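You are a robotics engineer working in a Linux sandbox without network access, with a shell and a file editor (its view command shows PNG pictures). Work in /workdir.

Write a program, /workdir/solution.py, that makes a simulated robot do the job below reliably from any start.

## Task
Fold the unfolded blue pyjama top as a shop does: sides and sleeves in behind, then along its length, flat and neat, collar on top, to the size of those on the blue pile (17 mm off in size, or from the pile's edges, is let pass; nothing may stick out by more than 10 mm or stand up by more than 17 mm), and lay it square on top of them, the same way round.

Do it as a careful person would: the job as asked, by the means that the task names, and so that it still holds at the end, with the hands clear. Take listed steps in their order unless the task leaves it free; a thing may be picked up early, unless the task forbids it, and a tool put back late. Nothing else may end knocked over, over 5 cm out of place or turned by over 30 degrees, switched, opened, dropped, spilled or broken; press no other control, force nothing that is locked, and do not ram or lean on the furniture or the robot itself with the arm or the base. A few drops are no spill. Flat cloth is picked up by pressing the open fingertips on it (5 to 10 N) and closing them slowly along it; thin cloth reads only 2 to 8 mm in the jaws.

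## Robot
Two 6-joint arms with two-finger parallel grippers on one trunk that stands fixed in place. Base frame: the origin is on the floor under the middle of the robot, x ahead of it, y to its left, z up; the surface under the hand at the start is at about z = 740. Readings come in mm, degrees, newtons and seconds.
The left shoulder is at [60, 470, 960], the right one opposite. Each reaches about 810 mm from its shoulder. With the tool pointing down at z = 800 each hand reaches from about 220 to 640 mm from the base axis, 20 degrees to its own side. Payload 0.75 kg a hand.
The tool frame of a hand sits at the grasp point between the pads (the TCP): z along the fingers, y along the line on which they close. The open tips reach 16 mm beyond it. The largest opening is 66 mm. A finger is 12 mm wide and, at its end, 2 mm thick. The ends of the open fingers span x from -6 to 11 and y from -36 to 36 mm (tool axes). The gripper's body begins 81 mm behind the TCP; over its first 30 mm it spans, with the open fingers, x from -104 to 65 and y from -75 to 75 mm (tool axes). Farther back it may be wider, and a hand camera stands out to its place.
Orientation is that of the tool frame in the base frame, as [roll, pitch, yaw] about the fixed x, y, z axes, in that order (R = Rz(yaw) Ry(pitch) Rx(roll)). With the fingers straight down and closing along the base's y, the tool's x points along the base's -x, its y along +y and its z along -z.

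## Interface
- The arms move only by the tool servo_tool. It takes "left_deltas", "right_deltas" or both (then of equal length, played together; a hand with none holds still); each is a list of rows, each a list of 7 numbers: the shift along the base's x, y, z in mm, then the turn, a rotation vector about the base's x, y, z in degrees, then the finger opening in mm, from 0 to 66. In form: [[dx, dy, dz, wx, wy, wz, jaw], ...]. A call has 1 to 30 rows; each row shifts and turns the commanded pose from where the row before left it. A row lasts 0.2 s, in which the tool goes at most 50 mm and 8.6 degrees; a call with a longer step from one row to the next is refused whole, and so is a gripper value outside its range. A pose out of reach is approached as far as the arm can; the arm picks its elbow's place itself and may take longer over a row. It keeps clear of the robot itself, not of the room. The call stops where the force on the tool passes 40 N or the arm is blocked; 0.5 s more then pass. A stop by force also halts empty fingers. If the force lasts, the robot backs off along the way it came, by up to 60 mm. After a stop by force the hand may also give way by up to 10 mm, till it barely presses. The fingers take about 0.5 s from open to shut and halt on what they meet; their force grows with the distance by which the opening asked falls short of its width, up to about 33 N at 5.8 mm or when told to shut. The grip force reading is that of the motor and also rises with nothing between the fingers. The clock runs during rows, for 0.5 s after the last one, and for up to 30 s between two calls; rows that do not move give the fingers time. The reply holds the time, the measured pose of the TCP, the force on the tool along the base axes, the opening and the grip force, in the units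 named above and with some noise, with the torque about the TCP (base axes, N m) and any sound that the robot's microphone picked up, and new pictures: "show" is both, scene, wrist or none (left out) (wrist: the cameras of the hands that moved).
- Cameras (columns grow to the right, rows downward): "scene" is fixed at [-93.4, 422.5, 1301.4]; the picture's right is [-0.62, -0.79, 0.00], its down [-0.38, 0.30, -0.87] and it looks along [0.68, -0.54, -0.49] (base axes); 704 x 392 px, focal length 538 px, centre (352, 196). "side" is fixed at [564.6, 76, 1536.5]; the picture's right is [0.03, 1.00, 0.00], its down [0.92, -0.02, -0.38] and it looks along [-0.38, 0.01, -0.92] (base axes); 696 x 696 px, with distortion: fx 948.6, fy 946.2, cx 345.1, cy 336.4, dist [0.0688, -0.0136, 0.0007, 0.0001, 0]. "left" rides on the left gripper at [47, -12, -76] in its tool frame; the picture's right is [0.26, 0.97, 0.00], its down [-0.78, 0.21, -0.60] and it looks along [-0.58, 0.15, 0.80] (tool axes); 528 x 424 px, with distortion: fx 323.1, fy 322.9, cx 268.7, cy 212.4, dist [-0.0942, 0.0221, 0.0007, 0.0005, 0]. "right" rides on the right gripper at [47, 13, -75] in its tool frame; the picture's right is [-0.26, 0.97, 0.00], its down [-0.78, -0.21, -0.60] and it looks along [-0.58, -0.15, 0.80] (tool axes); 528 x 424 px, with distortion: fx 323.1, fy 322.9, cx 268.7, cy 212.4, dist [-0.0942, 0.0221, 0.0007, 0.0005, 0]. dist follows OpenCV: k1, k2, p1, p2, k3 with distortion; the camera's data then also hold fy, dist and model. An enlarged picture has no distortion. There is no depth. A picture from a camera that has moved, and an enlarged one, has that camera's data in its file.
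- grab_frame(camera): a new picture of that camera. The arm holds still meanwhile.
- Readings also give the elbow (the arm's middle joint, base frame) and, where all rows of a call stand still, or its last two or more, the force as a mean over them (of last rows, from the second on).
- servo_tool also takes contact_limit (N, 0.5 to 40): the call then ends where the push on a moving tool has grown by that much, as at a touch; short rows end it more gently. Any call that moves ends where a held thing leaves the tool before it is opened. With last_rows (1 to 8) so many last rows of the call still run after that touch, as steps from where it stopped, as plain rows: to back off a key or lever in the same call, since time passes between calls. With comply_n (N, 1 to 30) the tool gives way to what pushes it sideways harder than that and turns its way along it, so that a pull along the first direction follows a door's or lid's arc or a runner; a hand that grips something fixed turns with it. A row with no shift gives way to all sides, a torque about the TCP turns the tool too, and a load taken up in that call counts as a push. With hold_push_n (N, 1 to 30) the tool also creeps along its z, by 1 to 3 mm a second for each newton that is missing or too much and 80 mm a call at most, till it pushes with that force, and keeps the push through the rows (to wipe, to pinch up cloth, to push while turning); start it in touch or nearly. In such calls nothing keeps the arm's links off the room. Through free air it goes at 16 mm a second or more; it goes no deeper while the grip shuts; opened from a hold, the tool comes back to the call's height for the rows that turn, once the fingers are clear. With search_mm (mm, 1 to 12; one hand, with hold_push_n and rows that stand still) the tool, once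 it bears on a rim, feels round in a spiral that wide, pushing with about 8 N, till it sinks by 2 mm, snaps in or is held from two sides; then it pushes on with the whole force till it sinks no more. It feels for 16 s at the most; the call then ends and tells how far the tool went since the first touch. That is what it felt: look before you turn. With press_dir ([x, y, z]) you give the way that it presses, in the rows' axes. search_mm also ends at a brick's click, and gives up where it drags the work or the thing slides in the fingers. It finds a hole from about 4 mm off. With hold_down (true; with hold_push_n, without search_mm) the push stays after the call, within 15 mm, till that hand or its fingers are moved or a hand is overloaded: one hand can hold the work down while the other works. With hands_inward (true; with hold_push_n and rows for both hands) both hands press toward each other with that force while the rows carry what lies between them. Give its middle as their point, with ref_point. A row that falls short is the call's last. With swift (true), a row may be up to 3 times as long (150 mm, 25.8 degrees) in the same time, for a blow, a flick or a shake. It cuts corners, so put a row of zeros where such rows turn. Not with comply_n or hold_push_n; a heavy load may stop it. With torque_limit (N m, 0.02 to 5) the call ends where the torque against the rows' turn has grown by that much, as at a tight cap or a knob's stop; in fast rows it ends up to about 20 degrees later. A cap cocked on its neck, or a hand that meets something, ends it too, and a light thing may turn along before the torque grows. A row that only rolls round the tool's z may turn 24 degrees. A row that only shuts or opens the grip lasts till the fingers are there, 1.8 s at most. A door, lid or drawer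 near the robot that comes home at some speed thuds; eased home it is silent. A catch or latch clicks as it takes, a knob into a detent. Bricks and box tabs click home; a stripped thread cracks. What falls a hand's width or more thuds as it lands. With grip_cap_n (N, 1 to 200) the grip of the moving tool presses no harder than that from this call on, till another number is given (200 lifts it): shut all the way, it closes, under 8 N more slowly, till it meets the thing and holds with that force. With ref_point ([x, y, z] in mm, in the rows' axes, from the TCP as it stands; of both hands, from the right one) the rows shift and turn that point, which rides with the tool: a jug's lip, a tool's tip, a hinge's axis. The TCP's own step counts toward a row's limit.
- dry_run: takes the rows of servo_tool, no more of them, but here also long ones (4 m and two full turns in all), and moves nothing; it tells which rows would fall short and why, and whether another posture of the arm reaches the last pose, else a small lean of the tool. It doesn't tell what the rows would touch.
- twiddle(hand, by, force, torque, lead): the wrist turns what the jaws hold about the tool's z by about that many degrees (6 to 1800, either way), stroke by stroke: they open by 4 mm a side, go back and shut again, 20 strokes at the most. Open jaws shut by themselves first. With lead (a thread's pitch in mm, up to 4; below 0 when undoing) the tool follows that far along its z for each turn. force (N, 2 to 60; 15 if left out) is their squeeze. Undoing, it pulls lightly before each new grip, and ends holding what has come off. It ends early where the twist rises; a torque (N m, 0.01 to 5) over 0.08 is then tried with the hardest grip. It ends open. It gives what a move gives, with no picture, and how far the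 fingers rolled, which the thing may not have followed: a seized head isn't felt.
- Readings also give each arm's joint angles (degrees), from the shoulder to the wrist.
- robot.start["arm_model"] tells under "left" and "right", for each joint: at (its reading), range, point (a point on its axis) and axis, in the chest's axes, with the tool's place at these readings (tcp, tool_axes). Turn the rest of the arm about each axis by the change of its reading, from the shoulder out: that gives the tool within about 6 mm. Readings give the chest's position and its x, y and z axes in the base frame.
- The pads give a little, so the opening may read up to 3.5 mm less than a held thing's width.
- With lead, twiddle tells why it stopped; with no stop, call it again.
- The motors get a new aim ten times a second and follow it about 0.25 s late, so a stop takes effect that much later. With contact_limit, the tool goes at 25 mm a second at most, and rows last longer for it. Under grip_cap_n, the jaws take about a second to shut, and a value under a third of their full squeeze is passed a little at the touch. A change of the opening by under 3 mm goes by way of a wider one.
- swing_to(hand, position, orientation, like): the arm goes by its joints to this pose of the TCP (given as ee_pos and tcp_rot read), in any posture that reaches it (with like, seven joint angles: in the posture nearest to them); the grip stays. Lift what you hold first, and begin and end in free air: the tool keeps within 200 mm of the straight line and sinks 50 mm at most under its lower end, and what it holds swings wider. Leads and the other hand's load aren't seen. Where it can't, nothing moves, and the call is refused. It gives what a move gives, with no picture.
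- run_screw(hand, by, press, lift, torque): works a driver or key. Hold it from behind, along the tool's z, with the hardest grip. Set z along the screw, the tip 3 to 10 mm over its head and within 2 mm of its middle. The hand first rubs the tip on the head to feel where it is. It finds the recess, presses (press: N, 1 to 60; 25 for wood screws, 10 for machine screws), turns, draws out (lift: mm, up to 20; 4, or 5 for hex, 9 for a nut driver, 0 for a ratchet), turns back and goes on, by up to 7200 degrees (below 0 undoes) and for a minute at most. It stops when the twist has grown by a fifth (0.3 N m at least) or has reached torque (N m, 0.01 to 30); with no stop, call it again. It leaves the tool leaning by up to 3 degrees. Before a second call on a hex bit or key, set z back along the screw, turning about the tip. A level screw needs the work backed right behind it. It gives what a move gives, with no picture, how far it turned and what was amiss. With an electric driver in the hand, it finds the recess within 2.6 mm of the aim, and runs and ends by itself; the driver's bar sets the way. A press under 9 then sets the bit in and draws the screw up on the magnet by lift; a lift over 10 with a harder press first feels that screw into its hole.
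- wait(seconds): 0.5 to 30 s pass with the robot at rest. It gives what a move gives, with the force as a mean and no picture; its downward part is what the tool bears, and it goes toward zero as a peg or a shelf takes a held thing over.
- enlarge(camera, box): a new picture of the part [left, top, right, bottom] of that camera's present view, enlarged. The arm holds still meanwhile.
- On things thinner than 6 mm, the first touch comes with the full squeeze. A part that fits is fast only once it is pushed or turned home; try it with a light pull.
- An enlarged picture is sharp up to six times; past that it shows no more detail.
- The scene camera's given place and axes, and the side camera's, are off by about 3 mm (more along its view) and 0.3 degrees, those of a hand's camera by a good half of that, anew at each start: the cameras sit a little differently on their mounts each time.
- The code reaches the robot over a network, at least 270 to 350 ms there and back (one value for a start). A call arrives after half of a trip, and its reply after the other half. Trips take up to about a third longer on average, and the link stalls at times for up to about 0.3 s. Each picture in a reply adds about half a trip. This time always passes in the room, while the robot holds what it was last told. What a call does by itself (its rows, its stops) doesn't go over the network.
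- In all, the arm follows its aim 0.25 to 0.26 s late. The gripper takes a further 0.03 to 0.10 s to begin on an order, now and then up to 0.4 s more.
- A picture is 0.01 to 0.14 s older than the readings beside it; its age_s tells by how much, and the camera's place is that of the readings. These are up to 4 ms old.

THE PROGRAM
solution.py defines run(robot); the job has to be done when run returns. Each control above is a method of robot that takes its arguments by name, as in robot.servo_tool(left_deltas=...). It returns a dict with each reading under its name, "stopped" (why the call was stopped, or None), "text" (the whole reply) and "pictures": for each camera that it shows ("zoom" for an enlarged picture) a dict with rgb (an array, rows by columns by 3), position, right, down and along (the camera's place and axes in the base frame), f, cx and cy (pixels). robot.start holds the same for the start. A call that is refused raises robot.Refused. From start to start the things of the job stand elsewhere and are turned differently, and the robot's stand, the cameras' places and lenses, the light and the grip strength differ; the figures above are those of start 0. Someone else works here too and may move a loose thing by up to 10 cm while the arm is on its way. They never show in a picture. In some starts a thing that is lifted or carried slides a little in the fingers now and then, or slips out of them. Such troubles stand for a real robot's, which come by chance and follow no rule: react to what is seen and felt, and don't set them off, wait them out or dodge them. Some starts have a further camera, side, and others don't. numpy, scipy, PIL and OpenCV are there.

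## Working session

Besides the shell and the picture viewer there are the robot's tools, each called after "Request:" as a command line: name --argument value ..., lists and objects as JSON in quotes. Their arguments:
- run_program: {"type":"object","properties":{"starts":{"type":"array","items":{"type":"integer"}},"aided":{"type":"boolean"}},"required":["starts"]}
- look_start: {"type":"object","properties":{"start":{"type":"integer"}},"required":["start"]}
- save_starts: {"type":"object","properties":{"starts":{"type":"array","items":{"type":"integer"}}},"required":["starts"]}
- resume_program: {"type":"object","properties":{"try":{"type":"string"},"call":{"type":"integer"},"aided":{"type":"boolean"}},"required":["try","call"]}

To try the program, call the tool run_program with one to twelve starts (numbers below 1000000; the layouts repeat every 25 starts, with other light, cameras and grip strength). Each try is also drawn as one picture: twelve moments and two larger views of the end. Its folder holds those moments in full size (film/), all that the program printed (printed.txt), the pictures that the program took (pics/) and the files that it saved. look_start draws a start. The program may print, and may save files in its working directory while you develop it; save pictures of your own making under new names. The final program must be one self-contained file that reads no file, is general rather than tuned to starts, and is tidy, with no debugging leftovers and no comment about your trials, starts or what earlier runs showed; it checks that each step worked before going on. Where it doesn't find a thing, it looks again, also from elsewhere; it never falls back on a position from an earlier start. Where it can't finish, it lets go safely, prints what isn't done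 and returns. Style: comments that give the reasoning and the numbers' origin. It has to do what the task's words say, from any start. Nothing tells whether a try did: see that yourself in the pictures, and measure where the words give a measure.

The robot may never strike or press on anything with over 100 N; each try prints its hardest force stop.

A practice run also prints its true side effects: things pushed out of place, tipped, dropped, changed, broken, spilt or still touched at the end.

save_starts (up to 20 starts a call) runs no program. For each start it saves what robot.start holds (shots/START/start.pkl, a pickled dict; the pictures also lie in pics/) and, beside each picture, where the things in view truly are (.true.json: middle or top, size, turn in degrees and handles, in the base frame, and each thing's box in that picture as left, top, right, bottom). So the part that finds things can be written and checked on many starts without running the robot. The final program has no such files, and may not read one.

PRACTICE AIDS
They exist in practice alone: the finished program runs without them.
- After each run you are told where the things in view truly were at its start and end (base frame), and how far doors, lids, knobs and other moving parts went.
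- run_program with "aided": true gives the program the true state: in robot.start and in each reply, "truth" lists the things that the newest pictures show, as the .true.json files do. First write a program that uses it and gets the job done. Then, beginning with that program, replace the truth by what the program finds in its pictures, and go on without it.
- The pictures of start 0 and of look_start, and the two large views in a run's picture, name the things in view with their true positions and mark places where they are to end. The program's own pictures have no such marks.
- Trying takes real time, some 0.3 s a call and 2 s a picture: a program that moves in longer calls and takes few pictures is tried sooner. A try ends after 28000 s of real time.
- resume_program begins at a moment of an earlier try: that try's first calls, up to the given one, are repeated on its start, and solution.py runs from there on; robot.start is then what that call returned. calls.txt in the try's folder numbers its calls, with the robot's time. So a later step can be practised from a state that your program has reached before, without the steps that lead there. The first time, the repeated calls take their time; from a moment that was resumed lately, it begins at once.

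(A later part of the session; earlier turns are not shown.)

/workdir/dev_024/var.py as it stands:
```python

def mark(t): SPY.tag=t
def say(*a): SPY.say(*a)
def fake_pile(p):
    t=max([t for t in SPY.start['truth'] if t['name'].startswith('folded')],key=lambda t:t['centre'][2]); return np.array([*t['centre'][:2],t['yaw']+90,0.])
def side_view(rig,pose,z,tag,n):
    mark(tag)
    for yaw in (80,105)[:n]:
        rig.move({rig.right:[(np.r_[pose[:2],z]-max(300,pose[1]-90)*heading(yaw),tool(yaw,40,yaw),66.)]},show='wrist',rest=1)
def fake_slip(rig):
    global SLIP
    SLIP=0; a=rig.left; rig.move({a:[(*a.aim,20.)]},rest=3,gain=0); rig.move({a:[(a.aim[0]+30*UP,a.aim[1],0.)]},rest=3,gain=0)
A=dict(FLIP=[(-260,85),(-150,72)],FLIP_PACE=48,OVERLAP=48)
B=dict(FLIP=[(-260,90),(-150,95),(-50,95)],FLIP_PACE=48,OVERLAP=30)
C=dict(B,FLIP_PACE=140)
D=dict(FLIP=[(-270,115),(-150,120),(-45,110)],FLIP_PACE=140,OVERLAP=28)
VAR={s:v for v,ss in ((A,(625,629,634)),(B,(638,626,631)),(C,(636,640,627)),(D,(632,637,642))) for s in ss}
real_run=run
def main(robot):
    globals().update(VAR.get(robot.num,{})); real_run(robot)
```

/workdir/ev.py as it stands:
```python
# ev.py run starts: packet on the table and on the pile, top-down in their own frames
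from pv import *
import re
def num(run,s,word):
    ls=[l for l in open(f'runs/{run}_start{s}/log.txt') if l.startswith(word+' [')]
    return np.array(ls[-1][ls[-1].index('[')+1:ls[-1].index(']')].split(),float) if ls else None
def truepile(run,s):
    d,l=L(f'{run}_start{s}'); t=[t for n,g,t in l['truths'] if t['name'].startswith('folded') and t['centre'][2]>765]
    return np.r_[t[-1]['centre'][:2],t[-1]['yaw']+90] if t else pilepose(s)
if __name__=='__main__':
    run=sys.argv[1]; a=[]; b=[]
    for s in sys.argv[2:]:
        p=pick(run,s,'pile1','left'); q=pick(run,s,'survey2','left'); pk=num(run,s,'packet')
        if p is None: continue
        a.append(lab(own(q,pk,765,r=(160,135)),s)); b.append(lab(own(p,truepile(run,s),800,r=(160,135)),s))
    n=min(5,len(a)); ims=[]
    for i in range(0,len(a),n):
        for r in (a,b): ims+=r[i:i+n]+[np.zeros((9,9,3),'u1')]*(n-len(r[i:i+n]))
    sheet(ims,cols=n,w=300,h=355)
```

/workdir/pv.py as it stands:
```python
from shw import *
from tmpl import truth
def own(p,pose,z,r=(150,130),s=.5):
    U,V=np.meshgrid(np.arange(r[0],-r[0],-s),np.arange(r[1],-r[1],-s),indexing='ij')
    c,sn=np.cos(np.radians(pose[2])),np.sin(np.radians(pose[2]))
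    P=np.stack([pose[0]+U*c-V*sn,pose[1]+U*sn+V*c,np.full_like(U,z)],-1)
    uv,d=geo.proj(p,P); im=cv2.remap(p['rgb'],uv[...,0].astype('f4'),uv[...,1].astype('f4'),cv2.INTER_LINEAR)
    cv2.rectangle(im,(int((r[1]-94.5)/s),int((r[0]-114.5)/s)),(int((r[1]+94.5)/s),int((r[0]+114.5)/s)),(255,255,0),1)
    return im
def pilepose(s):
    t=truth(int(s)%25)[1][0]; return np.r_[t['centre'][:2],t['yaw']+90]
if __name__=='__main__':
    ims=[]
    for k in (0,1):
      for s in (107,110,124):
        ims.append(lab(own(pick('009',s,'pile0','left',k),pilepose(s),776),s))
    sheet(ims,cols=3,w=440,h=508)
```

```bash
cd /workdir && ls && cat mkfinal.sh && cat dev/var.py && grep -n "CARRY_U\|LAY_SHIFT" dev/*.py && wc -l dev/*.py
```

```text
__pycache__
camfit.py
colors.py
dev
dev_020
dev_021
dev_022
dev_023
dev_024
dev_026
dev_027
dev_029
ev.py
ev3.py
ev4.py
fake.py
fin.py
final_027.py
geo.py
jerr.py
jf4.py
jf5.py
jfit.py
jfit2.py
jfit3.py
kfit.py
leaflets.json
mk.sh
mkfinal.sh
mont.py
mos.py
off.py
pics
pk.py
plan.py
pv.py
runs
sh.py
sh2.py
sheet.py
shots
shw.py
solution.py
st.py
start0
summ.py
sv.py
sv2.py
sv3.py
t_bfit.py
t_bfit2.py
t_bias.py
t_bite.py
t_cal.py
t_chk.py
t_col.py
t_fl.py
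t_hang.py
t_hem.py
t_hem2.py
t_low.py
t_model.py
t_off.py
t_oth.py
t_pile.py
t_pv.py
t_pv2.py
t_rot.py
t_sh2.py
t_shape.py
t_shear.py
t_sq.py
t_strip.py
t_tap.py
tips.py
tips2.py
tmpl.py
tr.py
#!/bin/bash
cd /workdir; cat dev/p1_arm.py dev/p2_vision.py dev/p3_shapes.py dev/p4_motion.py dev/p5_task.py | grep -v '#dev *$' > solution.py; python3 -m py_compile solution.py
grep -nE 'mark\(|say\(|SPY|SLIP|traceback|#dev|side_view' solution.py; wc -l solution.py; awk 'length>130' solution.py | wc -l; date

def mark(t): SPY.tag=t
def say(*a): SPY.say(*a)
def side_view(rig,pose,z,tag,n):
    mark(tag)
    for yaw in (80,105)[:n]:
        rig.move({rig.right:[(np.r_[pose[:2],z]-max(300,pose[1]-90)*heading(yaw),tool(yaw,40,yaw),66.)]},show='wrist',rest=1)
def fake_slip(rig):
    global SLIP
    SLIP=0; a=rig.left; rig.move({a:[(*a.aim,20.)]},rest=3,gain=0); rig.move({a:[(a.aim[0]+30*UP,a.aim[1],0.)]},rest=3,gain=0)

def after(name,action,nth=1):
    f=globals()[name]; n=[0]
    def g(rig,*a,**k):
        r=f(rig,*a,**k); n[0]+=1
        if n[0]==nth: say('INJECT after',name); action(rig,r,*a); say('INJECT done')
        return r
    globals()[name]=g
def shove(d,spot,**kw):
    def act(rig,pose,*a):
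        slide(rig,pose,np.array(pose[:3])+d,spot,**kw); survey(rig)
    return act
def shove_pile(d):
    def act(rig,pile,*a):
        arm=rig.left; R=tool(pile[2]); p=place_points([0,-135,rig.eyes.table+12],pile)
        rig.move({arm:[(p+90*UP,R,66.)]},rest=1); R=tool(pile[2]+90)
        rig.move({arm:[(p+90*UP,R,66.),(p,R,66.)]},pace=25,rest=1); rig.move({arm:[(p+heading(pile[2]+90)*(40+d),R,66.)]},pace=8,rest=1)
        rig.move({arm:[(p+heading(pile[2]+90)*(20+d),R,66.),(p+heading(pile[2]+90)*(20+d)+150*UP,R,66.)]},pace=25)
    return act
def drop_in(tag,share,nth=1):
    """the jaws open part-way through the nth move with this tag"""
    real=Rig.move; n=[0]
    def move(rig,ways,pace=42.,**kw):
        if SPY.tag==tag:
            n[0]+=1
            if n[0]==nth:
                say('INJECT drop',tag); paths=rig.paths(ways,pace); k=int(len(next(iter(paths.values())))*share); arm=next(iter(ways))
                real(rig,{a:p[:k] for a,p in paths.items()},pace=pace); real(rig,{arm:[(*arm.aim,25.)]},rest=3,gain=0)
                real(rig,{a:[(*q[:2],25. if a is arm else q[2]) for q in p[k:]] for a,p in paths.items()},pace=pace)
                return real(rig,{a:p[-1:] for a,p in paths.items()},pace=pace,**dict(kw,rest=4))
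        return real(rig,ways,pace=pace,**kw)
    Rig.move=move
INJ=dict(top0=lambda:after('calibrate',shove([45,-75,-8],(-175,115))),
         top0b=lambda:after('calibrate',shove([90,-20,8],(-175,115))),
         top1=lambda:after('square_up',shove([10,-75,5],(-175,115))),
         strip=lambda:after('fold_sides',shove([10,70,4],(-200,62),lean=17)),
         stripb=lambda:after('fold_sides',shove([40,-70,-6],(-170,62),lean=17)),
         packet=lambda:after('fold_lengthwise',shove([20,-80,8],(0,62),lean=17)),
         pile=lambda:after('find_pile',shove_pile(50),2),
         sleeve=lambda:drop_in('over',.45), sleeve2=lambda:drop_in('over',.7,3),
         bring=lambda:drop_in('bring',.5))
VAR={}
DO={}
real_run=run
NOSIDE=0
def main(robot):
    globals().update(VAR.get(robot.num,{}))
    if NOSIDE: robot.start=dict(robot.start,pictures={k:v for k,v in robot.start['pictures'].items() if k!='side'})
    if robot.num in DO: INJ[DO[robot.num]]()
    real_run(robot)
INJ['sleeve3']=lambda:drop_in('over',.7,1)
INJ['sleeve4']=lambda:drop_in('over',.85,3)
DO={}
def logged(name,word):
    f=globals()[name]
    def g(*a,**k):
        r=f(*a,**k); say(word,r[0] if isinstance(r,tuple) else r); return r
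    globals()[name]=g
logged('find_strip','strip'); logged('find_hem','hem'); logged('find_packet','packet')
dev/p5_task.py:354:LAY_SHIFT = -10.0       # away from the pile: carrying shears the upper half toward it by about as much
dev/p5_task.py:410:    lay, end = np.r_[place_points([0, LAY_SHIFT * side], hem), hem[2]], HALF_TOP[:, 0].min() - start + OVERLAP
dev/p5_task.py:440:    line = LAY_SHIFT * np.sign(pile[1]) / 2
dev/p5_task.py:477:CARRY_U = -10.0         # the top hangs straight from here, its collar's end being the lighter one
dev/p5_task.py:491:    return (place_points([CARRY_U, arm.side * across, rig.eyes.table + height], pose),
dev/p5_task.py:526:    below = place_points(np.dstack([CARRY_U + us, arm.side * (across + vs), np.full_like(us, rig.eyes.table + 8)]), pose)
    53 dev/dbg.py
    21 dev/e1.py
    16 dev/e2.py
    73 dev/e3.py
   127 dev/e4.py
   153 dev/e5.py
   170 dev/e6.py
   161 dev/e7.py
   179 dev/e8.py
   203 dev/e9.py
    23 dev/kin.py
    50 dev/lib0.py
   164 dev/p1_arm.py
   224 dev/p2_vision.py
   127 dev/p3_shapes.py
    83 dev/p4_motion.py
   630 dev/p5_task.py
    20 dev/t1.py
    15 dev/t2.py
    69 dev/var.py
  2561 total
```

```bash
cd /workdir && cat dev/p5_task.py
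```

```text
# ---------------------------------------------------------------- hands on cloth

HOLDING = 1.2       # mm in the jaws: empty ones read under 1, a pinched sleeve 2 to 3, the folded top 7 to 12


class Pinch:
    """A grip on an edge: the inner finger holds the cloth down at a spot while the outer one scoops the edge up."""

    def __init__(self, spot, outward, axes, width, more_lean=0.0):
        self.spot, self.outward, self.axes, self.width, self.more_lean = spot, outward, axes, width, more_lean

    def at(self, shut=0.0, height=0.0):
        """The hand's (tip, axes, jaw), this share of the way shut, with the lower fingertip this high over the spot."""
        axes = turn(shut * self.more_lean * np.cross(UP, self.outward)) @ self.axes
        jaw, across = self.width * (1 - shut), axes[:, 1] * np.sign(axes[:, 1] @ self.outward)
        return self.spot + (jaw / 2 + 1) * across * [1, 1, -1] + height * UP, axes, jaw


def hover(rig, pinches, heights):
    """Come over the spots by stages, each of which takes out more of the arms' error; gives the hands' views."""
    mark("hover")   #dev
    for height in heights:
        views = rig.move({arm: [pinch.at(0, height)] for arm, pinch in pinches.items()},
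                         show="wrist" if height == heights[-1] else "none", rest=1, gain=0.8)
    return views


def close_on(rig, pinches, force, steps):
    """Press the open fingertips down and shut them slowly, the hands moving so that the inner finger stays put."""
    mark("down")   #dev
    rig.move({arm: [pinch.at(0, 6)] for arm, pinch in pinches.items()}, pace=15, rest=1, gain=0)
    mark("press")   #dev
    # The push must be complete before the fingers shut, as the tool then sinks no farther: that takes 2 s.
    misses = {arm: (arm.pose()[0] - pinch.at()[0]) * [0.8, 0.8, 0] for arm, pinch in pinches.items()}
    if max(np.linalg.norm(miss) for miss in misses.values()) > 20:
        raise Stopped("a hand did not get to the cloth")
    rig.press({arm: [(pinch.at()[0] + misses[arm], pinch.axes, pinch.width)] + [pinch.at()] * 10
               for arm, pinch in pinches.items()}, force)
    mark("close")   #dev
    rig.press({arm: [pinch.at(shut) for shut in np.linspace(0, 1, steps + 1)] for arm, pinch in pinches.items()}, force)
    late = [arm for arm in pinches if arm.gap > 15]     # a gripper is slow to begin now and then
    if late:
        rig.press({arm: [pinches[arm].at(1)] * 5 for arm in late}, force)


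def grip(rig, pinches, force, least_gap, steps=4):
    """Pinch from hovering. Gives the pinches that caught less than least_gap; those hands have let go and risen."""
    try:
        close_on(rig, pinches, force, steps)
        failed = {arm: pinch for arm, pinch in pinches.items() if not least_gap <= arm.gap <= 18.0}
    except Stopped:
        failed = dict(pinches)
    if failed:      # the outer finger goes back the way it came, so that the edge falls flat
        mark("letgo")   #dev
        rig.move({arm: [pinch.at(0.5, 10), pinch.at(0, 10)] for arm, pinch in failed.items()}, pace=15, rest=1, gain=0)
        rig.move({arm: [pinch.at(0, 55)] for arm, pinch in failed.items()}, rest=1)
    return failed


def clear_hands(rig):
    """Lower whatever is held till it lies, open, and lift the hands off it."""
    mark("clear")   #dev
    low = rig.eyes.table + PILE_HEIGHT + 15     # clear of the pile, and too low for anything to fall
    for arm in rig.arms:
        arm.aim = arm.pose()
    holding = [arm for arm in rig.arms if arm.jaw == 0 and arm.gap >= HOLDING]
    if holding:
        rig.move({arm: [(np.minimum(arm.aim[0], [np.inf, np.inf, low]), arm.aim[1], 0.0)] for arm in holding}, pace=25, gain=0)
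    rig.move({arm: [(*arm.aim, 40.0)] for arm in rig.arms}, rest=3, gain=0)
    rig.move({arm: [(np.maximum(arm.aim[0], [-np.inf, -np.inf, low + 100]), arm.aim[1], 40.0)] for arm in rig.arms}, pace=25)


def slide(rig, pose, goal, spot, outline=None, spread=2.0, lean=0.0):
    """Slide cloth over the table from one pose to another, under the shut fingertips of both hands.

    The fingertips press on the spot (u, v) of the cloth's own frame and on its mirror image, and part
    by a little so that the cloth between them stays smooth; near together, the wrists must lean apart.
    With an outline, the hands look first; if the cloth is no longer there, they leave it alone and give False.
    """
    pose = np.array(pose[:3])
    shift = np.r_[goal[:2] - pose[:2], wrap(goal[2] - pose[2])]

    def tip(arm, share, height=0.0):
        return place_points([spot[0], arm.side * (spot[1] + spread * share), rig.eyes.table + height], pose + shift * share)

    # Far out, the wrists lean straight back: leaning sideways, they would near what stands beside the top.
    axes = {arm: arm.within_reach(tip(arm, 1), arm.within_reach(tip(arm, 0), tool(0, lean, -arm.side * 90), 0.0), 0.0)
            for arm in rig.arms}
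    mark("reach")   #dev
    views = rig.move({arm: [(tip(arm, 0, 70), axes[arm], 0.0)] for arm in rig.arms}, rest=1, gain=0.8,
                     show="none" if outline is None else "both")
    if outline is not None: say("  misplaced", misplaced(rig.eyes, views, outline))   #dev
    if outline is not None and misplaced(rig.eyes, views, outline) > MOVED:
        return False
    rig.move({arm: [(tip(arm, 0, 10), axes[arm], 0.0)] for arm in rig.arms}, pace=30, rest=1)
    count = min(int(max(np.linalg.norm(tip(arm, 1) - tip(arm, 0)) for arm in rig.arms) / 14) + 2, 24)
    mark("slide")   #dev
    # Six rows at rest let the push grow; 4 N is enough to take both layers along.
    rig.press({arm: [(tip(arm, share), axes[arm], 0.0) for share in np.r_[np.zeros(6), np.linspace(0, 1, count + 1)]]
               for arm in rig.arms}, 4.0)
    rig.move({arm: [(arm.aim[0] + 60 * UP, axes[arm], 0.0)] for arm in rig.arms}, rest=1)
    return True


# ---------------------------------------------------------------- looking round

def lookout(arm, x=330.0, y=190.0, z=1020.0):
    """A pose from which the hand's camera sees the middle of the table, with the hand well clear of it."""
    return np.array([x, arm.side * y, z]), tool(-arm.side * 35, 10, -arm.side * 90), WIDE_OPEN


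def survey(rig, *place):
    return rig.move({arm: [lookout(arm, *place)] for arm in rig.arms}, show="both", rest=1) + rig.grab("side")


def calibrate(rig):
    """Find the top, and with it the errors of arms and cameras: all views must show it in the same place."""
    mark("calibrate")   #dev
    eyes, views = rig.eyes, rig.eyes.views(rig.robot.start)
    unknown = eyes.errors.copy(), eyes.certainty.copy()
    for aside in (-25.0, -110.0, 60.0):     # the middle of the table first, then either side of it
        # Poses that differ in height and turn tell the joints' errors apart.
        for x, y, z, yaw, lean in ((270, 140, 1150, 15, 0), (330, 160, 860, 50, 0), (430, 160, 900, 20, -15)):
            views += rig.move({arm: [(np.array([x, arm.side * y + aside, z]), tool(-arm.side * yaw, lean), WIDE_OPEN)]
                               for arm in rig.arms}, show="wrist", rest=1)
        guess = search(eyes, views, top_outline(np.zeros(5)))
        top, matched = eyes.fit(views, top_outline, [*guess, 0, 0], [50, 50, 10, 0.4, 0.4],
                                gates=(60, 60, 45, 30, 20, 12, 8, 5, 4, 3, 3), calibrate=True)
        top[2], outline = wrap(top[2]), top_outline(top)
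        say("top", top, coverage(outline, matched), max(misplaced(eyes, [view], outline) for view in views), eyes.table, eyes.cameras)   #dev
        if coverage(outline, matched) > 0.7 and max(misplaced(eyes, [view], outline) for view in views) < MOVED:
            for arm in rig.arms:
                arm.aim = arm.pose()
            return top
        eyes.errors, eyes.certainty = unknown[0].copy(), unknown[1].copy()
        views = rig.grab("scene", "side")
    raise Trouble("no unfolded blue top was found")


def locate(rig, outline, guess, spread, ignore, what, views=None):
    """Fit an outline near a guess. Where it isn't there, search the table for it, then look again from higher up."""
    for place in ((), (270.0, 150.0, 1140.0)):
        views = views or survey(rig, *place)
        for searching in (False, True):
            start = np.array(guess, float)
            if searching:
                start[:3] = search(rig.eyes, views, outline(np.r_[0, 0, 0, start[3:]]), ignore,
                                   start[2] + np.arange(-45, 46, 5))
            numbers, matched = rig.eyes.fit(views, outline, start, spread, gates=(40, 28, 18, 12, 8, 5, 4))
            say(what.split()[-1] + "?", numbers, round(coverage(outline(numbers), matched), 2), round(misplaced(rig.eyes, views, outline(numbers)), 2))   #dev
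            if coverage(outline(numbers), matched) > 0.55 and misplaced(rig.eyes, views, outline(numbers)) < MOVED:
                return numbers, views
        views = None
    raise Trouble(what + " is not to be seen lying flat")


def look_down_on(rig, arm, pose):
    """From 380 mm up, leaned so that the camera looks straight down past the fingers."""
    yaw = np.clip(pose[2], -40.0, 40.0)
    return rig.move({arm: [(place_points([-10, -20 * arm.side, 1120], [*pose[:2], yaw]), tool(yaw, -17, yaw), WIDE_OPEN)]},
                    show="wrist", rest=1)


def find_pile(rig, ignore, guess=None):
    """The pile's pose. It is sought at the guess, then at either side of the table; ignore is the loose top's outline."""
    places = [] if guess is None else [guess]
    places += [np.array([x, side * y, 0.0]) for side in (1, -1) for x, y in ((350.0, 400.0), (420.0, 300.0))]
    closer_looks = 2
    while places:
        place = places.pop(0)
        arm = rig.left if place[1] > 0 else rig.right
        views = look_down_on(rig, arm, place)
        rough, fits = search(rig.eyes, views, pile_outline(np.zeros(4)), ignore), []
        for about in (0, 180):      # only the collar's outline tells which way round it lies
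            pile, matched = rig.eyes.fit(views, pile_outline, [*(rough + [0, 0, about]), 0], [20, 20, 8, 3],
                                         gates=(25, 15, 10, 6, 4, 3, 2.5))
            pile[2] = wrap(pile[2])
            fits.append((coverage(pile_outline(pile), matched), pile))
        (other, _), (share, pile) = sorted(fits, key=lambda fit: fit[0])
        say("pile", pile, [f[0] for f in fits])   #dev
        if share > 0.72 and share - other > 0.04:       # the collar's tips are about a tenth of the outline
            return pile
        if share > 0.35 and closer_looks:
            places.insert(0, pile)
            closer_looks -= 1
    raise Trouble("the blue pile was not found")


# ---------------------------------------------------------------- laying the top out

HEM_X = 702.0       # with the hem here, the shoulders can be lifted and drawn back without nearing the robot's stand
SLEEVE_TIP = (-337.0, 260.0)        # the cuff's outer corner in HALF_TOP


def working_place(top, pile):
    """Where the top is folded: straight ahead, 25 to 50 mm toward the free side, its sleeve 43 mm clear of the pile."""
    side, slope = np.sign(pile[1]), np.radians(pile[2])
    pile_edge = abs(pile[1]) - FOLDED[1] / 2 / np.cos(slope) + side * np.tan(slope) * (HEM_X + SLEEVE_TIP[0] - pile[0])
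    aside = min(np.clip(side * place_points([-175, 0], top)[1], -50, -25), pile_edge - SLEEVE_TIP[1] - 43)
    return np.array([max(HEM_X, top[0] + 5), side * aside, top[2] - np.clip(top[2], -30, 30), *top[3:]])


def find_top(rig, guess, pile):
    mark("survey0")   #dev
    return locate(rig, top_outline, guess, [15, 15, 4, 0.01, 0.01], pile_outline(pile), "the unfolded top")


def square_up(rig, top, pile):
    """Bring the flat top to its working place. Gives its pose there.

    Cloth that is pushed rucks up ahead of the finger, so the top is only ever drawn: forward by its
    middle, which turns and shifts it, and then 8 mm more from near the hem, which smooths it. One
    that lies too far out for that is first drawn back by its shoulders.
    """
    for _ in range(4):
        if top[0] + 115 * abs(np.sin(np.radians(top[2]))) > HEM_X + 20:
            goal = top - [top[0] - HEM_X + 50, 0, top[2] / 2, 0, 0]
            slide(rig, top, goal, (-370, 115), top_outline(top))
            top = find_top(rig, goal, pile)[0]
        goal = working_place(top, pile)
        slid = slide(rig, top, goal, (-175, 115), top_outline(top))
        top, views = find_top(rig, goal, pile)
        if not slid:
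            continue
        lower_sides = np.isin(np.arange(21), (0, 19, 20))       # the hem and the seams that rise from it
        hem_end = rig.eyes.fit(views, top_outline, top, [10, 10, 3, 0.01, 0.01], use=lower_sides)[0]
        say("  hem end", hem_end - top)   #dev
        goal[0] = max(goal[0], top[0]) + 8
        SPY.goal = goal   #dev
        slide(rig, hem_end, goal, (-80, 138), top_outline(top))
        top = find_top(rig, goal, pile)[0]
        say("squared", top, goal)   #dev
        if top[0] > HEM_X - 10 and abs(place_points([-175, 0], top)[1] - goal[1]) < 20 and abs(top[2]) < 5:
            return top
    raise Trouble("the top could not be laid straight")


# ---------------------------------------------------------------- folding the sides in

SLEEVE_BITE = 26.0      # deep enough for the outer finger to scoop up both layers of the cuff
FOLD_V = 90.0           # the fold line: half the pile's width, less what the roll bulges beyond it
FOLD_DU = -26.0         # the cuff is laid this much nearer the collar, which draws the side in down to the hem


def sleeve_pinch(rig, arm, top, tip):
    spot = place_points([tip[0], arm.side * (tip[1] - SLEEVE_BITE), rig.eyes.table], top)
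    # Where the reach demands a lean, it is straight ahead, so that both fingertips meet the table.
    return Pinch(spot, heading(top[2] + arm.side * 90), arm.within_reach(spot, tool(top[2]), top[2]), SLEEVE_BITE + 14)


def aim_at_sleeves(rig, top):
    """Hover over both cuffs. Gives the pinches, or None if the top has gone from under the hands."""
    views = hover(rig, {arm: sleeve_pinch(rig, arm, top, SLEEVE_TIP) for arm in rig.arms}, (90, 40))
    if misplaced(rig.eyes, views, top_outline(top)) > MOVED:
        return None
    pinches, sides = {}, np.arange(21)
    for arm in rig.arms:    # seen from so near, the sleeve's place is free of what is left of the arm's errors
        sleeve = sides < 6 if arm.side > 0 else (sides >= 14) & (sides < 20)
        near = rig.eyes.fit([view for view in views if view.arm is arm], top_outline, top, [4, 4, 1, 0.01, 0.01],
                            gates=(15, 10, 6, 4), use=sleeve)[0]
        pinches[arm] = sleeve_pinch(rig, arm, near, SLEEVE_TIP)
    return pinches


def fold_side(rig, arm, top, tip):
    """Take the cuff over the fold line on a flat arc, so that it never lifts the body, and lay it down."""
    line = FOLD_V - np.interp(tip[1], [170, 230], [18, 0])      # a narrow flap unrolls a little when it is let go
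< truncated lines 270-369 >
...5 if arm.side > 0 else 8]
            holds[arm] = np.array([shoulder_line(half) + bite + deeper, arm.side * (half - 15), rig.eyes.table])
            axes = turn(-arm.side * 15 * UP) @ shoulder_axes(arm, strip[2], 6, 0)       # square to the shoulder's slope
            pinches[arm] = Pinch(place_points(holds[arm], strip), heading(strip[2] + 180), axes, bite + deeper + 16)
        views = hover(rig, pinches, (45,) if deeper else (100, 45))
        if not deeper and misplaced(rig.eyes, views, strip_outline(strip)) > MOVED:
            return None
        empty = grip(rig, pinches, 7.0, least_gap)
        if not empty:
            return holds
    raise Trouble("a shoulder could not be picked up")


def find_hem(rig, views, strip):
    """The pose of the hem's end of a strip that has been drawn toward the robot."""
    us = np.arange(-290.0, 20.0, 3.0)
    plan = rig.eyes.plan(views, place_points([[(u, v, rig.eyes.table + FLAT_HEIGHT) for u in us] for v in (-30, 0, 30)], strip))
    end = us[np.cumsum(plan.sum(axis=0)).argmax()]      # most cloth before it and most table after it
    guess = [*place_points([end, 0.3 * (strip[3] - strip[6])], strip), strip[2], *(strip[3:5] + strip[6:8]) / 2]
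    return rig.eyes.fit(views, lower_outline, guess, [6, 8, 2.0, 3, 3], gates=(25, 20, 12, 8, 5, 4), use=np.arange(6) != 2)[0]


def turn_over(rig, strip, holds, side):
    """Lift the held shoulders, draw the hem within reach, and lay the upper half over the lower. Gives the hem's pose."""
    arms, (start, middle, _) = rig.arms, np.mean(list(holds.values()), axis=0)
    span = holds[rig.left][1] - middle

    def at(arm, pose, along, height, pitch, twist, across=0.0, jaw=0.0):
        tip = place_points([along, arm.side * span + across, rig.eyes.table + height], pose)
        return tip, arm.within_reach(tip, shoulder_axes(arm, pose[2], pitch, twist), pose[2] - arm.side * 90), jaw

    mark("raise")   #dev
    # Back and 160 mm up brings the hem some 200 mm nearer, and leaves the sleeves lying on the slope.
    views = rig.move({arm: [(place_points(holds[arm], strip) + 35 * UP, arm.aim[1], 0.0),
                            at(arm, strip, start - 43, 120, 12, 25, middle),
                            at(arm, strip, DRAWN_X - strip[0], 160, 12, 25, middle)]
                      for arm in arms}, pace=35, show="both", rest=1) + rig.grab("side")
    if SLIP: fake_slip(rig)   #dev
    if min(arm.gap for arm in arms) < HOLDING:
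        raise Stopped("a shoulder has slipped")
    hem = find_hem(rig, views, strip)
    lay, end = np.r_[place_points([0, LAY_SHIFT * side], hem), hem[2]], HALF_TOP[:, 0].min() - start + OVERLAP
    mark("flip")   #dev
    # Done briskly, the turn is over before the lower half begins to slide.
    rig.move({arm: [at(arm, lay, *point, pitch, twist) for point, pitch, twist in zip(TURN_WAY, (8, 4, 2), (8, -8, -20))]
              + [at(arm, lay, end - 3, LAY_HEIGHT + 20, 0, -25)] for arm in arms}, pace=140, gain=0.7)
    mark("lay")   #dev
    rig.move({arm: [at(arm, lay, end, LAY_HEIGHT, 0, -25)] for arm in arms}, pace=15, rest=1, gain=0)
    mark("open2")   #dev
    # The hands go on by half the opening; then the open fingers sweep the pinched edge forward till it falls flat.
    rig.move({arm: [at(arm, lay, end + 14, LAY_HEIGHT, 3, -25, arm.side * 6.3, 30.0)] for arm in arms}, pace=6, rest=1, gain=0)
    mark("sweep")   #dev
    rig.move({arm: [at(arm, lay, end + 14 + 42 * share, LAY_HEIGHT - 3, 3 + 10 * share, -25, arm.side * 6.3, 30.0)
                    for share in (0.2, 1.0)] for arm in arms}, pace=10, gain=0)
    mark("up2")   #dev
    # The hands come back before they turn, so that they swing clear of what stands beside the top.
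    rig.move({arm: [(arm.aim[0] + step, arm.aim[1], 30.0) for step in ([0, 0, 70], [-170, arm.side * 25, 130])]
              for arm in arms}, pace=30)
    return hem


def find_packet(rig, guess, pile):
    return locate(rig, packet_outline, [*guess[:3], *FOLDED], [25, 10, 4, 20, 15], pile_outline(pile), "the folded top")


def straighten(rig, hem, pile):
    """Look at the folded top. If it is short or askew, slide the shoulders, where they lie on the table beyond the hem."""
    mark("survey2")   #dev
    packet, views = find_packet(rig, [*place_points([-80, 0], hem), hem[2]], pile)
    collar = rig.eyes.fit(views, collar_outline, [*place_points([packet[3] / 2 - 17, 0], packet), packet[2], FOLD_V],
                          [15, 15, 6, 5], gates=(25, 15, 10, 7, 5, 4), use=np.arange(11) != 5)[0]
    line = LAY_SHIFT * np.sign(pile[1]) / 2
    beyond, aside = own_points(collar, hem) - [0, line]
    say("collar", np.array([beyond, aside, collar[2] - hem[2], collar[3]]))   #dev
    short = FOLDED[0] - packet[3]
    if (abs(aside) < 12 and short < 10) or abs(aside) > 35:     # beyond 35 mm, it is the fit that is off
        return packet
    goal = np.r_[place_points([beyond + np.clip(short, 3, 18), line], hem), collar[2] - np.degrees(aside / FOLDED[0])]
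    slide(rig, collar, goal, (-10, 68), spread=4.0, lean=17)
    mark("survey2")   #dev
    return find_packet(rig, packet, pile)[0]


def fold_lengthwise(rig, strip, pile):
    """Fold the strip so that the front of its upper half comes on top. Gives the folded top's pose and size."""
    home = strip.copy()
    for attempt in range(3):
        holds = take_shoulders(rig, strip, SHOULDER_BITE + 6 * attempt)
        try:
            hem = turn_over(rig, strip, holds, np.sign(pile[1])) if holds else None
        except Stopped:
            hem = None
        if hem is not None:
            return straighten(rig, hem, pile)
        clear_hands(rig)
        if not holds:       # the strip has been moved: it is brought back by its upper half, to a little short of its place
            strip = find_strip(rig, strip, pile)
            goal = np.r_[min(strip[0], home[0] - 25), home[1:]]
            slide(rig, strip, goal, (-300, 62), lean=17)
            strip = find_strip(rig, goal, pile)
        # Drawn by its hem, a strip that has slipped or is bent lies flat and straight again.
        slide(rig, find_hem(rig, survey(rig), strip), home, (-110, 62), lean=17)
        strip = find_strip(rig, home, pile)
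    raise Trouble("the shoulders could not be laid over")


# ---------------------------------------------------------------- onto the pile

CARRY_U = -10.0         # the top hangs straight from here, its collar's end being the lighter one
CARRY_BITE = 41.0       # deep enough for the outer finger to get under the lower half as well
# The hand's way, from where the held spot is to lie on the pile, and its height: high enough to lift the
# trailing side off the table, so that it does not push the pile, then down till the top lies stretched.
CARRY_WAY = [(-133, 125), (-73, 145), (-23, 125), (0, 97), (14, 57)]
NEAREST_X = 263.0       # nearer than this over the pile, the hand would meet its own arm's foot
WRIST_ROOM = 650.0      # to the side of the robot's middle; the wall stands at 700
# Where the laid top is patted (toward its collar, toward the held side) and with what opening: first
# on the hump that the pinch leaves, then round the rolled sides, where the layers stand highest.
PATS = [(-20, 68, 30), (-20, 68, 66), (50, 68, 30), (55, -68, 30), (-15, -68, 50), (-80, -68, 25), (-80, 68, 25)]


def carry_pose(rig, arm, pose, across, height, lean=22.0):
    """The carrying hand over a top with this pose; across counts toward the side that it holds."""
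    return (place_points([CARRY_U, arm.side * across, rig.eyes.table + height], pose),
            tool(pose[2], lean, pose[2] - arm.side * 90), 0.0)


def put_down(rig, arm, pose):
    """Lower the held side to this pose, open so that only the outer finger moves, and draw that out from under it."""
    rig.move({arm: [pose]}, pace=25, rest=1, gain=0)
    tip, axes = arm.aim
    outward = heading(angle_of(-pose[1][:, 2]))
    steeper = turn(10 * np.cross(outward, UP)) @ axes
    mark("open3")   #dev
    # The outer finger of the leaning hand sinks as it opens; 5 mm up keeps it off the pile.
    rig.move({arm: [(tip + 18 * outward + 5 * UP, axes, 50.0)]}, pace=10, rest=2, gain=0)
    rig.move({arm: [(tip + 38 * outward + 25 * UP, steeper, 50.0), (tip + 45 * outward + 80 * UP, steeper, 50.0)]}, pace=15)


def take_packet(rig, arm, packet, bite):
    """Pinch the folded top's side through both halves and lift that side.

    Gives how far from the top's middle line the hand holds it, or None if that failed and the hand is free.
    """
    pose = np.r_[place_points([(FOLDED[0] - packet[3]) / 2, 0], packet), packet[2]]     # the fold is what gets lined up
    across = packet[4] / 2 - bite
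    # Leaning in, and more so as it shuts, the outer finger slides under the lower half like a spatula.
    spot, axes, _ = carry_pose(rig, arm, pose, across, 0, lean=16)
    pinch = {arm: Pinch(spot, heading(pose[2] + arm.side * 90), axes, min(bite + 18.5, WIDE_OPEN), more_lean=16)}
    views = hover(rig, pinch, (110, 55))
    say("  misplaced", misplaced(rig.eyes, views, packet_outline(packet)))   #dev
    if misplaced(rig.eyes, views, packet_outline(packet)) > 2 * MOVED or grip(rig, pinch, 8.0, 5.0, steps=6):
        return None
    mark("hang")   #dev
    views = rig.move({arm: [carry_pose(rig, arm, pose, across - 4, 30, lean=30), carry_pose(rig, arm, pose, across - 26, 80)]},
                     pace=30, rest=1, show="wrist")
    # The jaws cannot tell if the lower half was missed, but then there is still cloth on the table below them.
    us, vs = np.meshgrid(np.arange(8.0, 19.0, 2.0), np.arange(0.0, 15.0, 2.0))
    below = place_points(np.dstack([CARRY_U + us, arm.side * (across + vs), np.full_like(us, rig.eyes.table + 8)]), pose)
    say("  left below", (rig.eyes.plan(views, below) > 0.5).mean(), (rig.eyes.plan(views, below) < -0.5).mean())   #dev
    if arm.gap > 3.8 and (rig.eyes.plan(views, below) > 0.5).mean() < 0.5:
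        return across - 1.5 * (arm.gap - 8.0)       # the layers are 8 mm thick; any more is cloth that was gathered
    put_down(rig, arm, carry_pose(rig, arm, pose, across + 8, 22, lean=32))
    return None


def lay_on_pile(rig, arm, pile, held):
    """Draw the held top up over the pile's side and lay it down. False if it had to be left on the table."""
    beside = carry_pose(rig, arm, pile, -165, 75)
    beside[0][0] = max(beside[0][0], 305)       # the fold stays clear of the table's near edge
    mark("bring")   #dev
    views = rig.move({arm: [beside]}, pace=40, gain=0.8, show="wrist")
    say("  pile misplaced", misplaced(rig.eyes, views, pile_outline(pile)))   #dev
    if misplaced(rig.eyes, views, pile_outline(pile)) > MOVED or arm.gap < 3.8:
        put_down(rig, arm, (beside[0] - 53 * UP, beside[1], 0.0))
        return False
    # The more the hand leans as it lets go, the flatter the pinched side falls.
    room = (WRIST_ROOM - abs(pile[1]) - held - CARRY_WAY[-1][0]) / arm.HAND
    lean = float(np.clip(np.degrees(np.arcsin(np.clip(room, 0.0, 1.0))), 20, 36))
    way = [carry_pose(rig, arm, pile, held + across, height, 22 + (lean - 22) * share)
           for (across, height), share in zip(CARRY_WAY, (0, 0, 0.3, 0.7, 1))]
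    mark("lay3")   #dev
    rig.move({arm: way[:1]}, pace=40, gain=0.8)
    rig.move({arm: way[1:-1]}, pace=25, gain=0)
    put_down(rig, arm, way[-1])
    return True


def pat_flat(rig, arm, pile):
    """Press the laid top flat. The pile slides easily, so the fingers go only straight down and up."""
    for along, across, jaw in PATS:
        mark(f"t_{PATS.index((along, across, jaw))}")   #dev
        spot = place_points([along, arm.side * across, rig.eyes.table + PILE_HEIGHT], pile)
        spot += max(0.0, NEAREST_X - spot[0]) * heading(pile[2])
        above, down = ((spot + height * UP, tool(pile[2] + arm.side * 90), jaw) for height in (62, 9))
        rig.move({arm: [above]}, rest=1)
        try:
            rig.move({arm: [down, down, above]}, pace=15, gain=0)
        except Stopped:
            rig.move({arm: [above]})


def stack(rig, packet, pile):
    """Take the folded top to the pile and lay it on top. Gives the hand that did it, and the pile's pose."""
    arm, other = (rig.left, rig.right) if pile[1] > 0 else (rig.right, rig.left)
    for attempt in range(4):
        rig.move({other: [lookout(other, 280, 300, 1000)]})
        mark("pile2")   #dev
        pile = find_pile(rig, packet_outline(packet), pile)
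        try:
            held = take_packet(rig, arm, packet, CARRY_BITE + 2 * attempt)
            if held and lay_on_pile(rig, arm, pile, held):
                mark("pile1"); look_down_on(rig, arm, pile)   #dev
                pat_flat(rig, arm, pile)
                return arm, pile
        except Stopped:
            pass
        clear_hands(rig)
        mark("survey3")   #dev
        packet = find_packet(rig, packet, pile)[0]
    raise Trouble("the folded top could not be carried to the pile")


def inspect(rig, arm, pile):
    """Look down on the pile, with the hands clear, and measure the top that now lies on it."""
    mark("pile3")   #dev
    views = look_down_on(rig, arm, pile)
    laid, matched = rig.eyes.fit(views, lambda numbers: packet_outline(numbers, PILE_HEIGHT), [*pile[:3], *FOLDED],
                                 [20, 20, 5, 15, 15], gates=(30, 20, 12, 8, 5))
    outline = packet_outline(laid, PILE_HEIGHT)
    say('placed', np.r_[own_points(laid, pile), laid[2] - pile[2], laid[3:]], 'cov', coverage(outline, matched), misplaced(rig.eyes, views, outline))   #dev
    side_view(rig, pile, 800, "s_pile", 1)   #dev
    if coverage(outline, matched) < 0.55 or misplaced(rig.eyes, views, outline) > MOVED / 2:
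        raise Trouble("the top does not lie neatly on the pile")
    corners = own_points(outline, pile)
    edges = np.abs(np.r_[corners.max(axis=0), -corners.min(axis=0)] - np.tile(FOLDED, 2) / 2).max()
    report = f"it measures {laid[3]:.0f} by {laid[4]:.0f} mm, its edges within {edges:.0f} mm of the pile's"
    if max(edges, *np.abs(laid[3:] - FOLDED)) > 17:     # what the task lets pass
        raise Trouble(report)
    return report


def run(robot):
    rig = Rig(robot)
    undone = ["folding the sides in", "folding along the length", "laying the top square on the pile"]
    try:
        top = calibrate(rig)
        mark("pile0")   #dev
        pile = find_pile(rig, top_outline(top))
        strip = fold_sides(rig, top, pile)
        undone.pop(0)
        packet = fold_lengthwise(rig, strip, pile)
        undone.pop(0)
        print(f"The folded top lies on the pile: {inspect(rig, *stack(rig, packet, pile))}.")
    except (Trouble, robot.Refused) as trouble:
        say(traceback.format_exc())   #dev
        print(f"Not done: {'; '.join(undone)} ({trouble}).")
        for _ in range(2):      # after a stop the robot backs off, so a second try goes through
            try:
                clear_hands(rig)
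                break
            except (Stopped, robot.Refused):
                continue
```

```bash
cd /workdir && sed -n 268,372p dev/p5_task.py
```

```text
    """Take the cuff over the fold line on a flat arc, so that it never lifts the body, and lay it down."""
    line = FOLD_V - np.interp(tip[1], [170, 230], [18, 0])      # a narrow flap unrolls a little when it is let go
    radius = tip[1] - SLEEVE_BITE - 2 - line

    def on_arc(share):
        angle = np.pi * share
        along = np.interp(share, [0, 0.2, 0.5, 0.8, 1], [0, 1.5, 5, 5, FOLD_DU]) * (tip[1] - FOLD_V) / (SLEEVE_TIP[1] - FOLD_V)
        height = 8 + 10 * share + 0.6 * radius * np.sin(angle) * (1 - 0.3 * abs(np.cos(angle)))
        point = [tip[0] + along, arm.side * (line + radius * np.cos(angle)), rig.eyes.table + height]
        return place_points(point, top), tool(top[2]), 0.0

    mark("over")   #dev
    try:
        rig.move({arm: [on_arc(share) for share in np.arange(1, 9) / 10]}, pace=40)
        rig.move({arm: [on_arc(0.9), on_arc(1.0)]}, pace=20, rest=1)
    except Stopped:
        pass    # the next look shows where the sleeve has fallen
    (point, axes), onward = arm.aim, heading(top[2] - arm.side * 90)
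    mark("open")   #dev
    # The hand goes on by half the opening, so that the finger on the sleeve's side does not push it back.
    rig.move({arm: [(point + 12 * onward, axes, 30.0)]}, pace=6, rest=1, gain=0)
    rig.move({arm: [(point + 14 * onward + 45 * UP, axes, 30.0), lookout(arm, y=220, z=900)]}, pace=40)


def left_out(rig, views, top, side):
    """The farthest point (u, v) of what still lies beyond the fold line on this side; None if it is folded in.

    A sleeve that is out comes first, as folding it draws the whole side in. Then comes the side's lower
    part, as near the hem as the arm can work, and last the stretch by the armpit.
    """
    for first, last, allowed in ((-420.0, -260.0, 50), (-150.0, -110.0, 25), (-330.0, -200.0, 25)):
        us, vs = np.meshgrid(np.arange(first, last, 4.0), np.arange(60.0, 284.0, 4.0), indexing="ij")
        plan = rig.eyes.plan(views, place_points(np.dstack([us, side * vs, np.full_like(us, rig.eyes.table + 6)]), top))
        reach = 58.0 + 4.0 * ((plan > 0.5) & (np.cumsum(plan < -0.5, axis=1) == 0)).sum(axis=1)
        if reach.max() > FOLD_V + allowed:
            return float(us[reach > reach.max() - 6, 0].mean()), float(reach.max())
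    return None


def find_strip(rig, guess, pile, views=None):
    return locate(rig, strip_outline, [*guess[:3]] + [FOLD_V + 2] * 6, [10, 10, 3] + [15] * 6, pile_outline(pile),
                  "the top with its sides folded", views)[0]


def fold_sides(rig, top, pile):
    """Fold both sides with their sleeves onto the back. Gives the strip that is left."""
    for _ in range(3):
        top = square_up(rig, top, pile)
        pinches = aim_at_sleeves(rig, top)
        if pinches:
            break
        clear_hands(rig)
        top = find_top(rig, top, pile)[0]
    else:
        raise Trouble("the top did not stay where it was laid")
    tips = {arm: SLEEVE_TIP for arm in sorted(rig.arms, key=lambda arm: arm.side * pile[1])}
    for attempt in range(5):
        if attempt:
            pinches = {arm: sleeve_pinch(rig, arm, top, tip) for arm, tip in tips.items()}
            hover(rig, pinches, (90, 40))
        missed = grip(rig, pinches, 6.0, HOLDING)       # the hand that waits its turn holds the top in place
        for arm, tip in tips.items():
            if arm not in missed:
                fold_side(rig, arm, top, tip)
        mark("survey1")   #dev
        views = survey(rig)
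        tips = {arm: left_out(rig, views, top, arm.side) for arm in tips}
        say("outermost", list(tips.values()))   #dev
        # A sleeve that was missed or has slipped is taken again where it now lies. A cuff that seems
        # less than 25 mm out of place is only rucked by the pinch, and is taken just a little deeper.
        tips = {arm: tip if np.linalg.norm(np.subtract(tip, SLEEVE_TIP)) > 25 else np.add(SLEEVE_TIP, [0, -2 - 2 * attempt])
                for arm, tip in tips.items() if tip}
        if not tips:
            return find_strip(rig, top, pile, views)
    raise Trouble("a side could not be folded in")


# ---------------------------------------------------------------- folding along the length

SHOULDER_BITE = 25.0    # reaches past the shoulder's edge into the side that is folded over it
DRAWN_X = 185.0         # the shoulders are drawn back to here, 60 mm above the front edge of the robot's stand
# The shoulders' way from the hem and their height: low enough that the sleeves cannot swing out from
# under the upper half, and high enough that it does not drag the lower half along.
TURN_WAY = [(-265, 108), (-150, 113), (-46, 104)]
OVERLAP = 33.0          # the collar's tips go this far beyond the hem, which gives the upper half the pile's length
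LAY_HEIGHT = 38.0       # of the fingertips as they let go: just over both halves
LAY_SHIFT = -10.0       # away from the pile: carrying shears the upper half toward it by about as much
SLIP = 0   #dev


def shoulder_axes(arm, yaw, pitch, twist):
    """Jaws that close along the strip. The wrists lean apart, or the two hands would meet."""
    return turn(pitch * heading(yaw - 90)) @ tool(yaw + arm.side * (90 - twist), 17, yaw - arm.side * 90)


def take_shoulders(rig, strip, bite):
    """Pinch both shoulders. Gives where on the strip each hand holds, or None if the strip has gone from under them."""
    holds, empty = {}, rig.arms
    for deeper, least_gap in ((0, 2.0), (6, 2.0), (12, HOLDING)):       # at the last try a thin hold will do
        pinches = {}
        for arm in empty:
            half = strip[5 if arm.side > 0 else 8]
            holds[arm] = np.array([shoulder_line(half) + bite + deeper, arm.side * (half - 15), rig.eyes.table])
            axes = turn(-arm.side * 15 * UP) @ shoulder_axes(arm, strip[2], 6, 0)       # square to the shoulder's slope
            pinches[arm] = Pinch(place_points(holds[arm], strip), heading(strip[2] + 180), axes, bite + deeper + 16)
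```

```bash
cd /workdir && cat t_sh2.py ev4.py fin.py && ls runs | tail -30
```

```text
from fin import *
import re
np.set_printoptions(precision=1,suppress=True,linewidth=220)
skip={'753','756','758','776','779','801','804','808','805','806','757'}
for run in sys.argv[1:]:
  rows=[]
  for d in sorted(glob.glob(f'runs/{run}_start*')):
    s=d.split('start')[1]
    if s in skip: continue
    l=pickle.load(open(d+'/log.pkl','rb')); T={}
    for n,g,t in l['truths']:
        if t['name'].startswith('unf') and 'own_corners' in t: T[g]=t
    if 'pile3' not in T: continue
    pk=num(run,s,'packet'); pl=truepile(run,s); placed=num(run,s,'placed')
    gap=float(re.findall(r'gap=([\d.]+)',[x for x in open(d+'/log.txt') if ' bring ' in x][-1])[0])
    r=[gap]
    for g,pose in (('survey2',pk),('pile3',pl+[0,0,placed[2]])):
        t=T[g]; h=fr(np.array(t['own_corners'])[:2],pose); nk=fr(t['neck'],pose)
        r+=[h[0,1]-nk[1],nk[1]-h[1,1]]
    rows.append(r+[placed[2],placed[1],placed[0],placed[3],placed[4]])
  R=np.array(rows); print(run,len(R),'gap Lt Rt L R rot v u len wid\n  mean',R.mean(0),'\n  sd  ',R.std(0),'\n  R',np.sort(R[:,4]).astype(int),'L',np.sort(R[:,3]).astype(int))
# ev4.py run [starts]: for runs without a log. Last picture top-down in the frame of the pile as seen before (raw camera pose)
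import sys,glob,json,cv2,numpy as np
from pv import own,lab,sheet
g={}; exec(open('final_027.py').read(),g)
def pic(f):
    p=json.load(open(f[:-4]+'.json')); p['rgb']=cv2.imread(f)[:,:,::-1].copy(); return p
def pile_in(p,p0):
    eyes=g['Eyes'](dict(pictures={'cam':p0}),{}); views=eyes.views(dict(pictures={'cam':p}))
    rough=g['search'](eyes,views,g['pile_outline'](np.zeros(4)),np.array([[100,-600],[900,-600],[900,215],[100,215.]])); fits=[]
    for about in (0,180):
        pile,m=eyes.fit(views,g['pile_outline'],[*(rough+[0,0,about]),0],[20,20,8,3],gates=(25,15,10,6,4,3,2.5)); fits.append((g['coverage'](g['pile_outline'](pile),m),pile))
    return max(fits,key=lambda f:f[0])[1]
if __name__=='__main__':
  run=sys.argv[1]; ims=[]
  for d in sorted(glob.glob(f'runs/{run}_start*')):
    s=d.split('start')[1]
    if sys.argv[2:] and s not in sys.argv[2:]: continue
    fs=sorted(glob.glob(d+'/pics/*_left.png')); P=[pic(f) for f in fs]; last=P[-1]
    before=[p for p in P[1:-1] if np.linalg.norm(np.subtract(p['position'],last['position']))<25]
    # the latest look from there before the top was brought
    k=[i for i,p in enumerate(P) if any(p is q for q in before)]; first=P[k[1]] if len(k)>1 and k[0]<6 else P[k[0]]
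    pile=pile_in(first,P[0]); ims.append(lab(own(last,pile[:3],797,r=(150,130)),s))
  sheet(ims,cols=min(4,len(ims)),w=380,h=438)
# fin.py run: final truth in the pile's frame
from ev import *
import glob
np.set_printoptions(precision=0,suppress=True,linewidth=220)
def fr(p,pose):
    c,s=np.cos(np.radians(pose[2])),np.sin(np.radians(pose[2])); p=np.array(p,float); d=p[...,:2]-pose[:2]
    return np.stack([d[...,0]*c+d[...,1]*s,-d[...,0]*s+d[...,1]*c],-1).round().astype(int)
if __name__=='__main__':
  run=sys.argv[1]
  for d in sorted(glob.glob(f'runs/{run}_start*')):
    s=d.split('start')[1]; l=pickle.load(open(d+'/log.pkl','rb')); pl=truepile(run,s); T={}
    for n,g,t in l['truths']:
        if t['name'].startswith('unf') and 'own_corners' in t: T[g]=t; last=t
    t=last; oc=fr(t['own_corners'],pl); nk=fr(t['neck'],pl)
    print(s,'cor',*fr(t['corners'],pl),'hem',*oc[:2],'tips',*oc[2:],'nk',nk,'shear',nk[1]-oc[:2,1].mean(),'z',*[f"{T[k]['top_z']-(740 if k[0]=='s' else 782):.0f}" for k in T if k in('survey2a','survey2','pile1') or k[:2]=='t_'][:],f"{t['top_z']-782:.0f}")
029_start758
029_start759
029_start760
029_start761
030_start775
030_start776
030_start777
030_start778
030_start779
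030_start780
030_start783
030_start785
030_start788
030_start790
030_start794
030_start799
031_start801
031_start803
031_start804
031_start805
031_start806
031_start808
031_start810
031_start815
032_start826
032_start829
032_start830
032_start831
032_start833
032_start835
```

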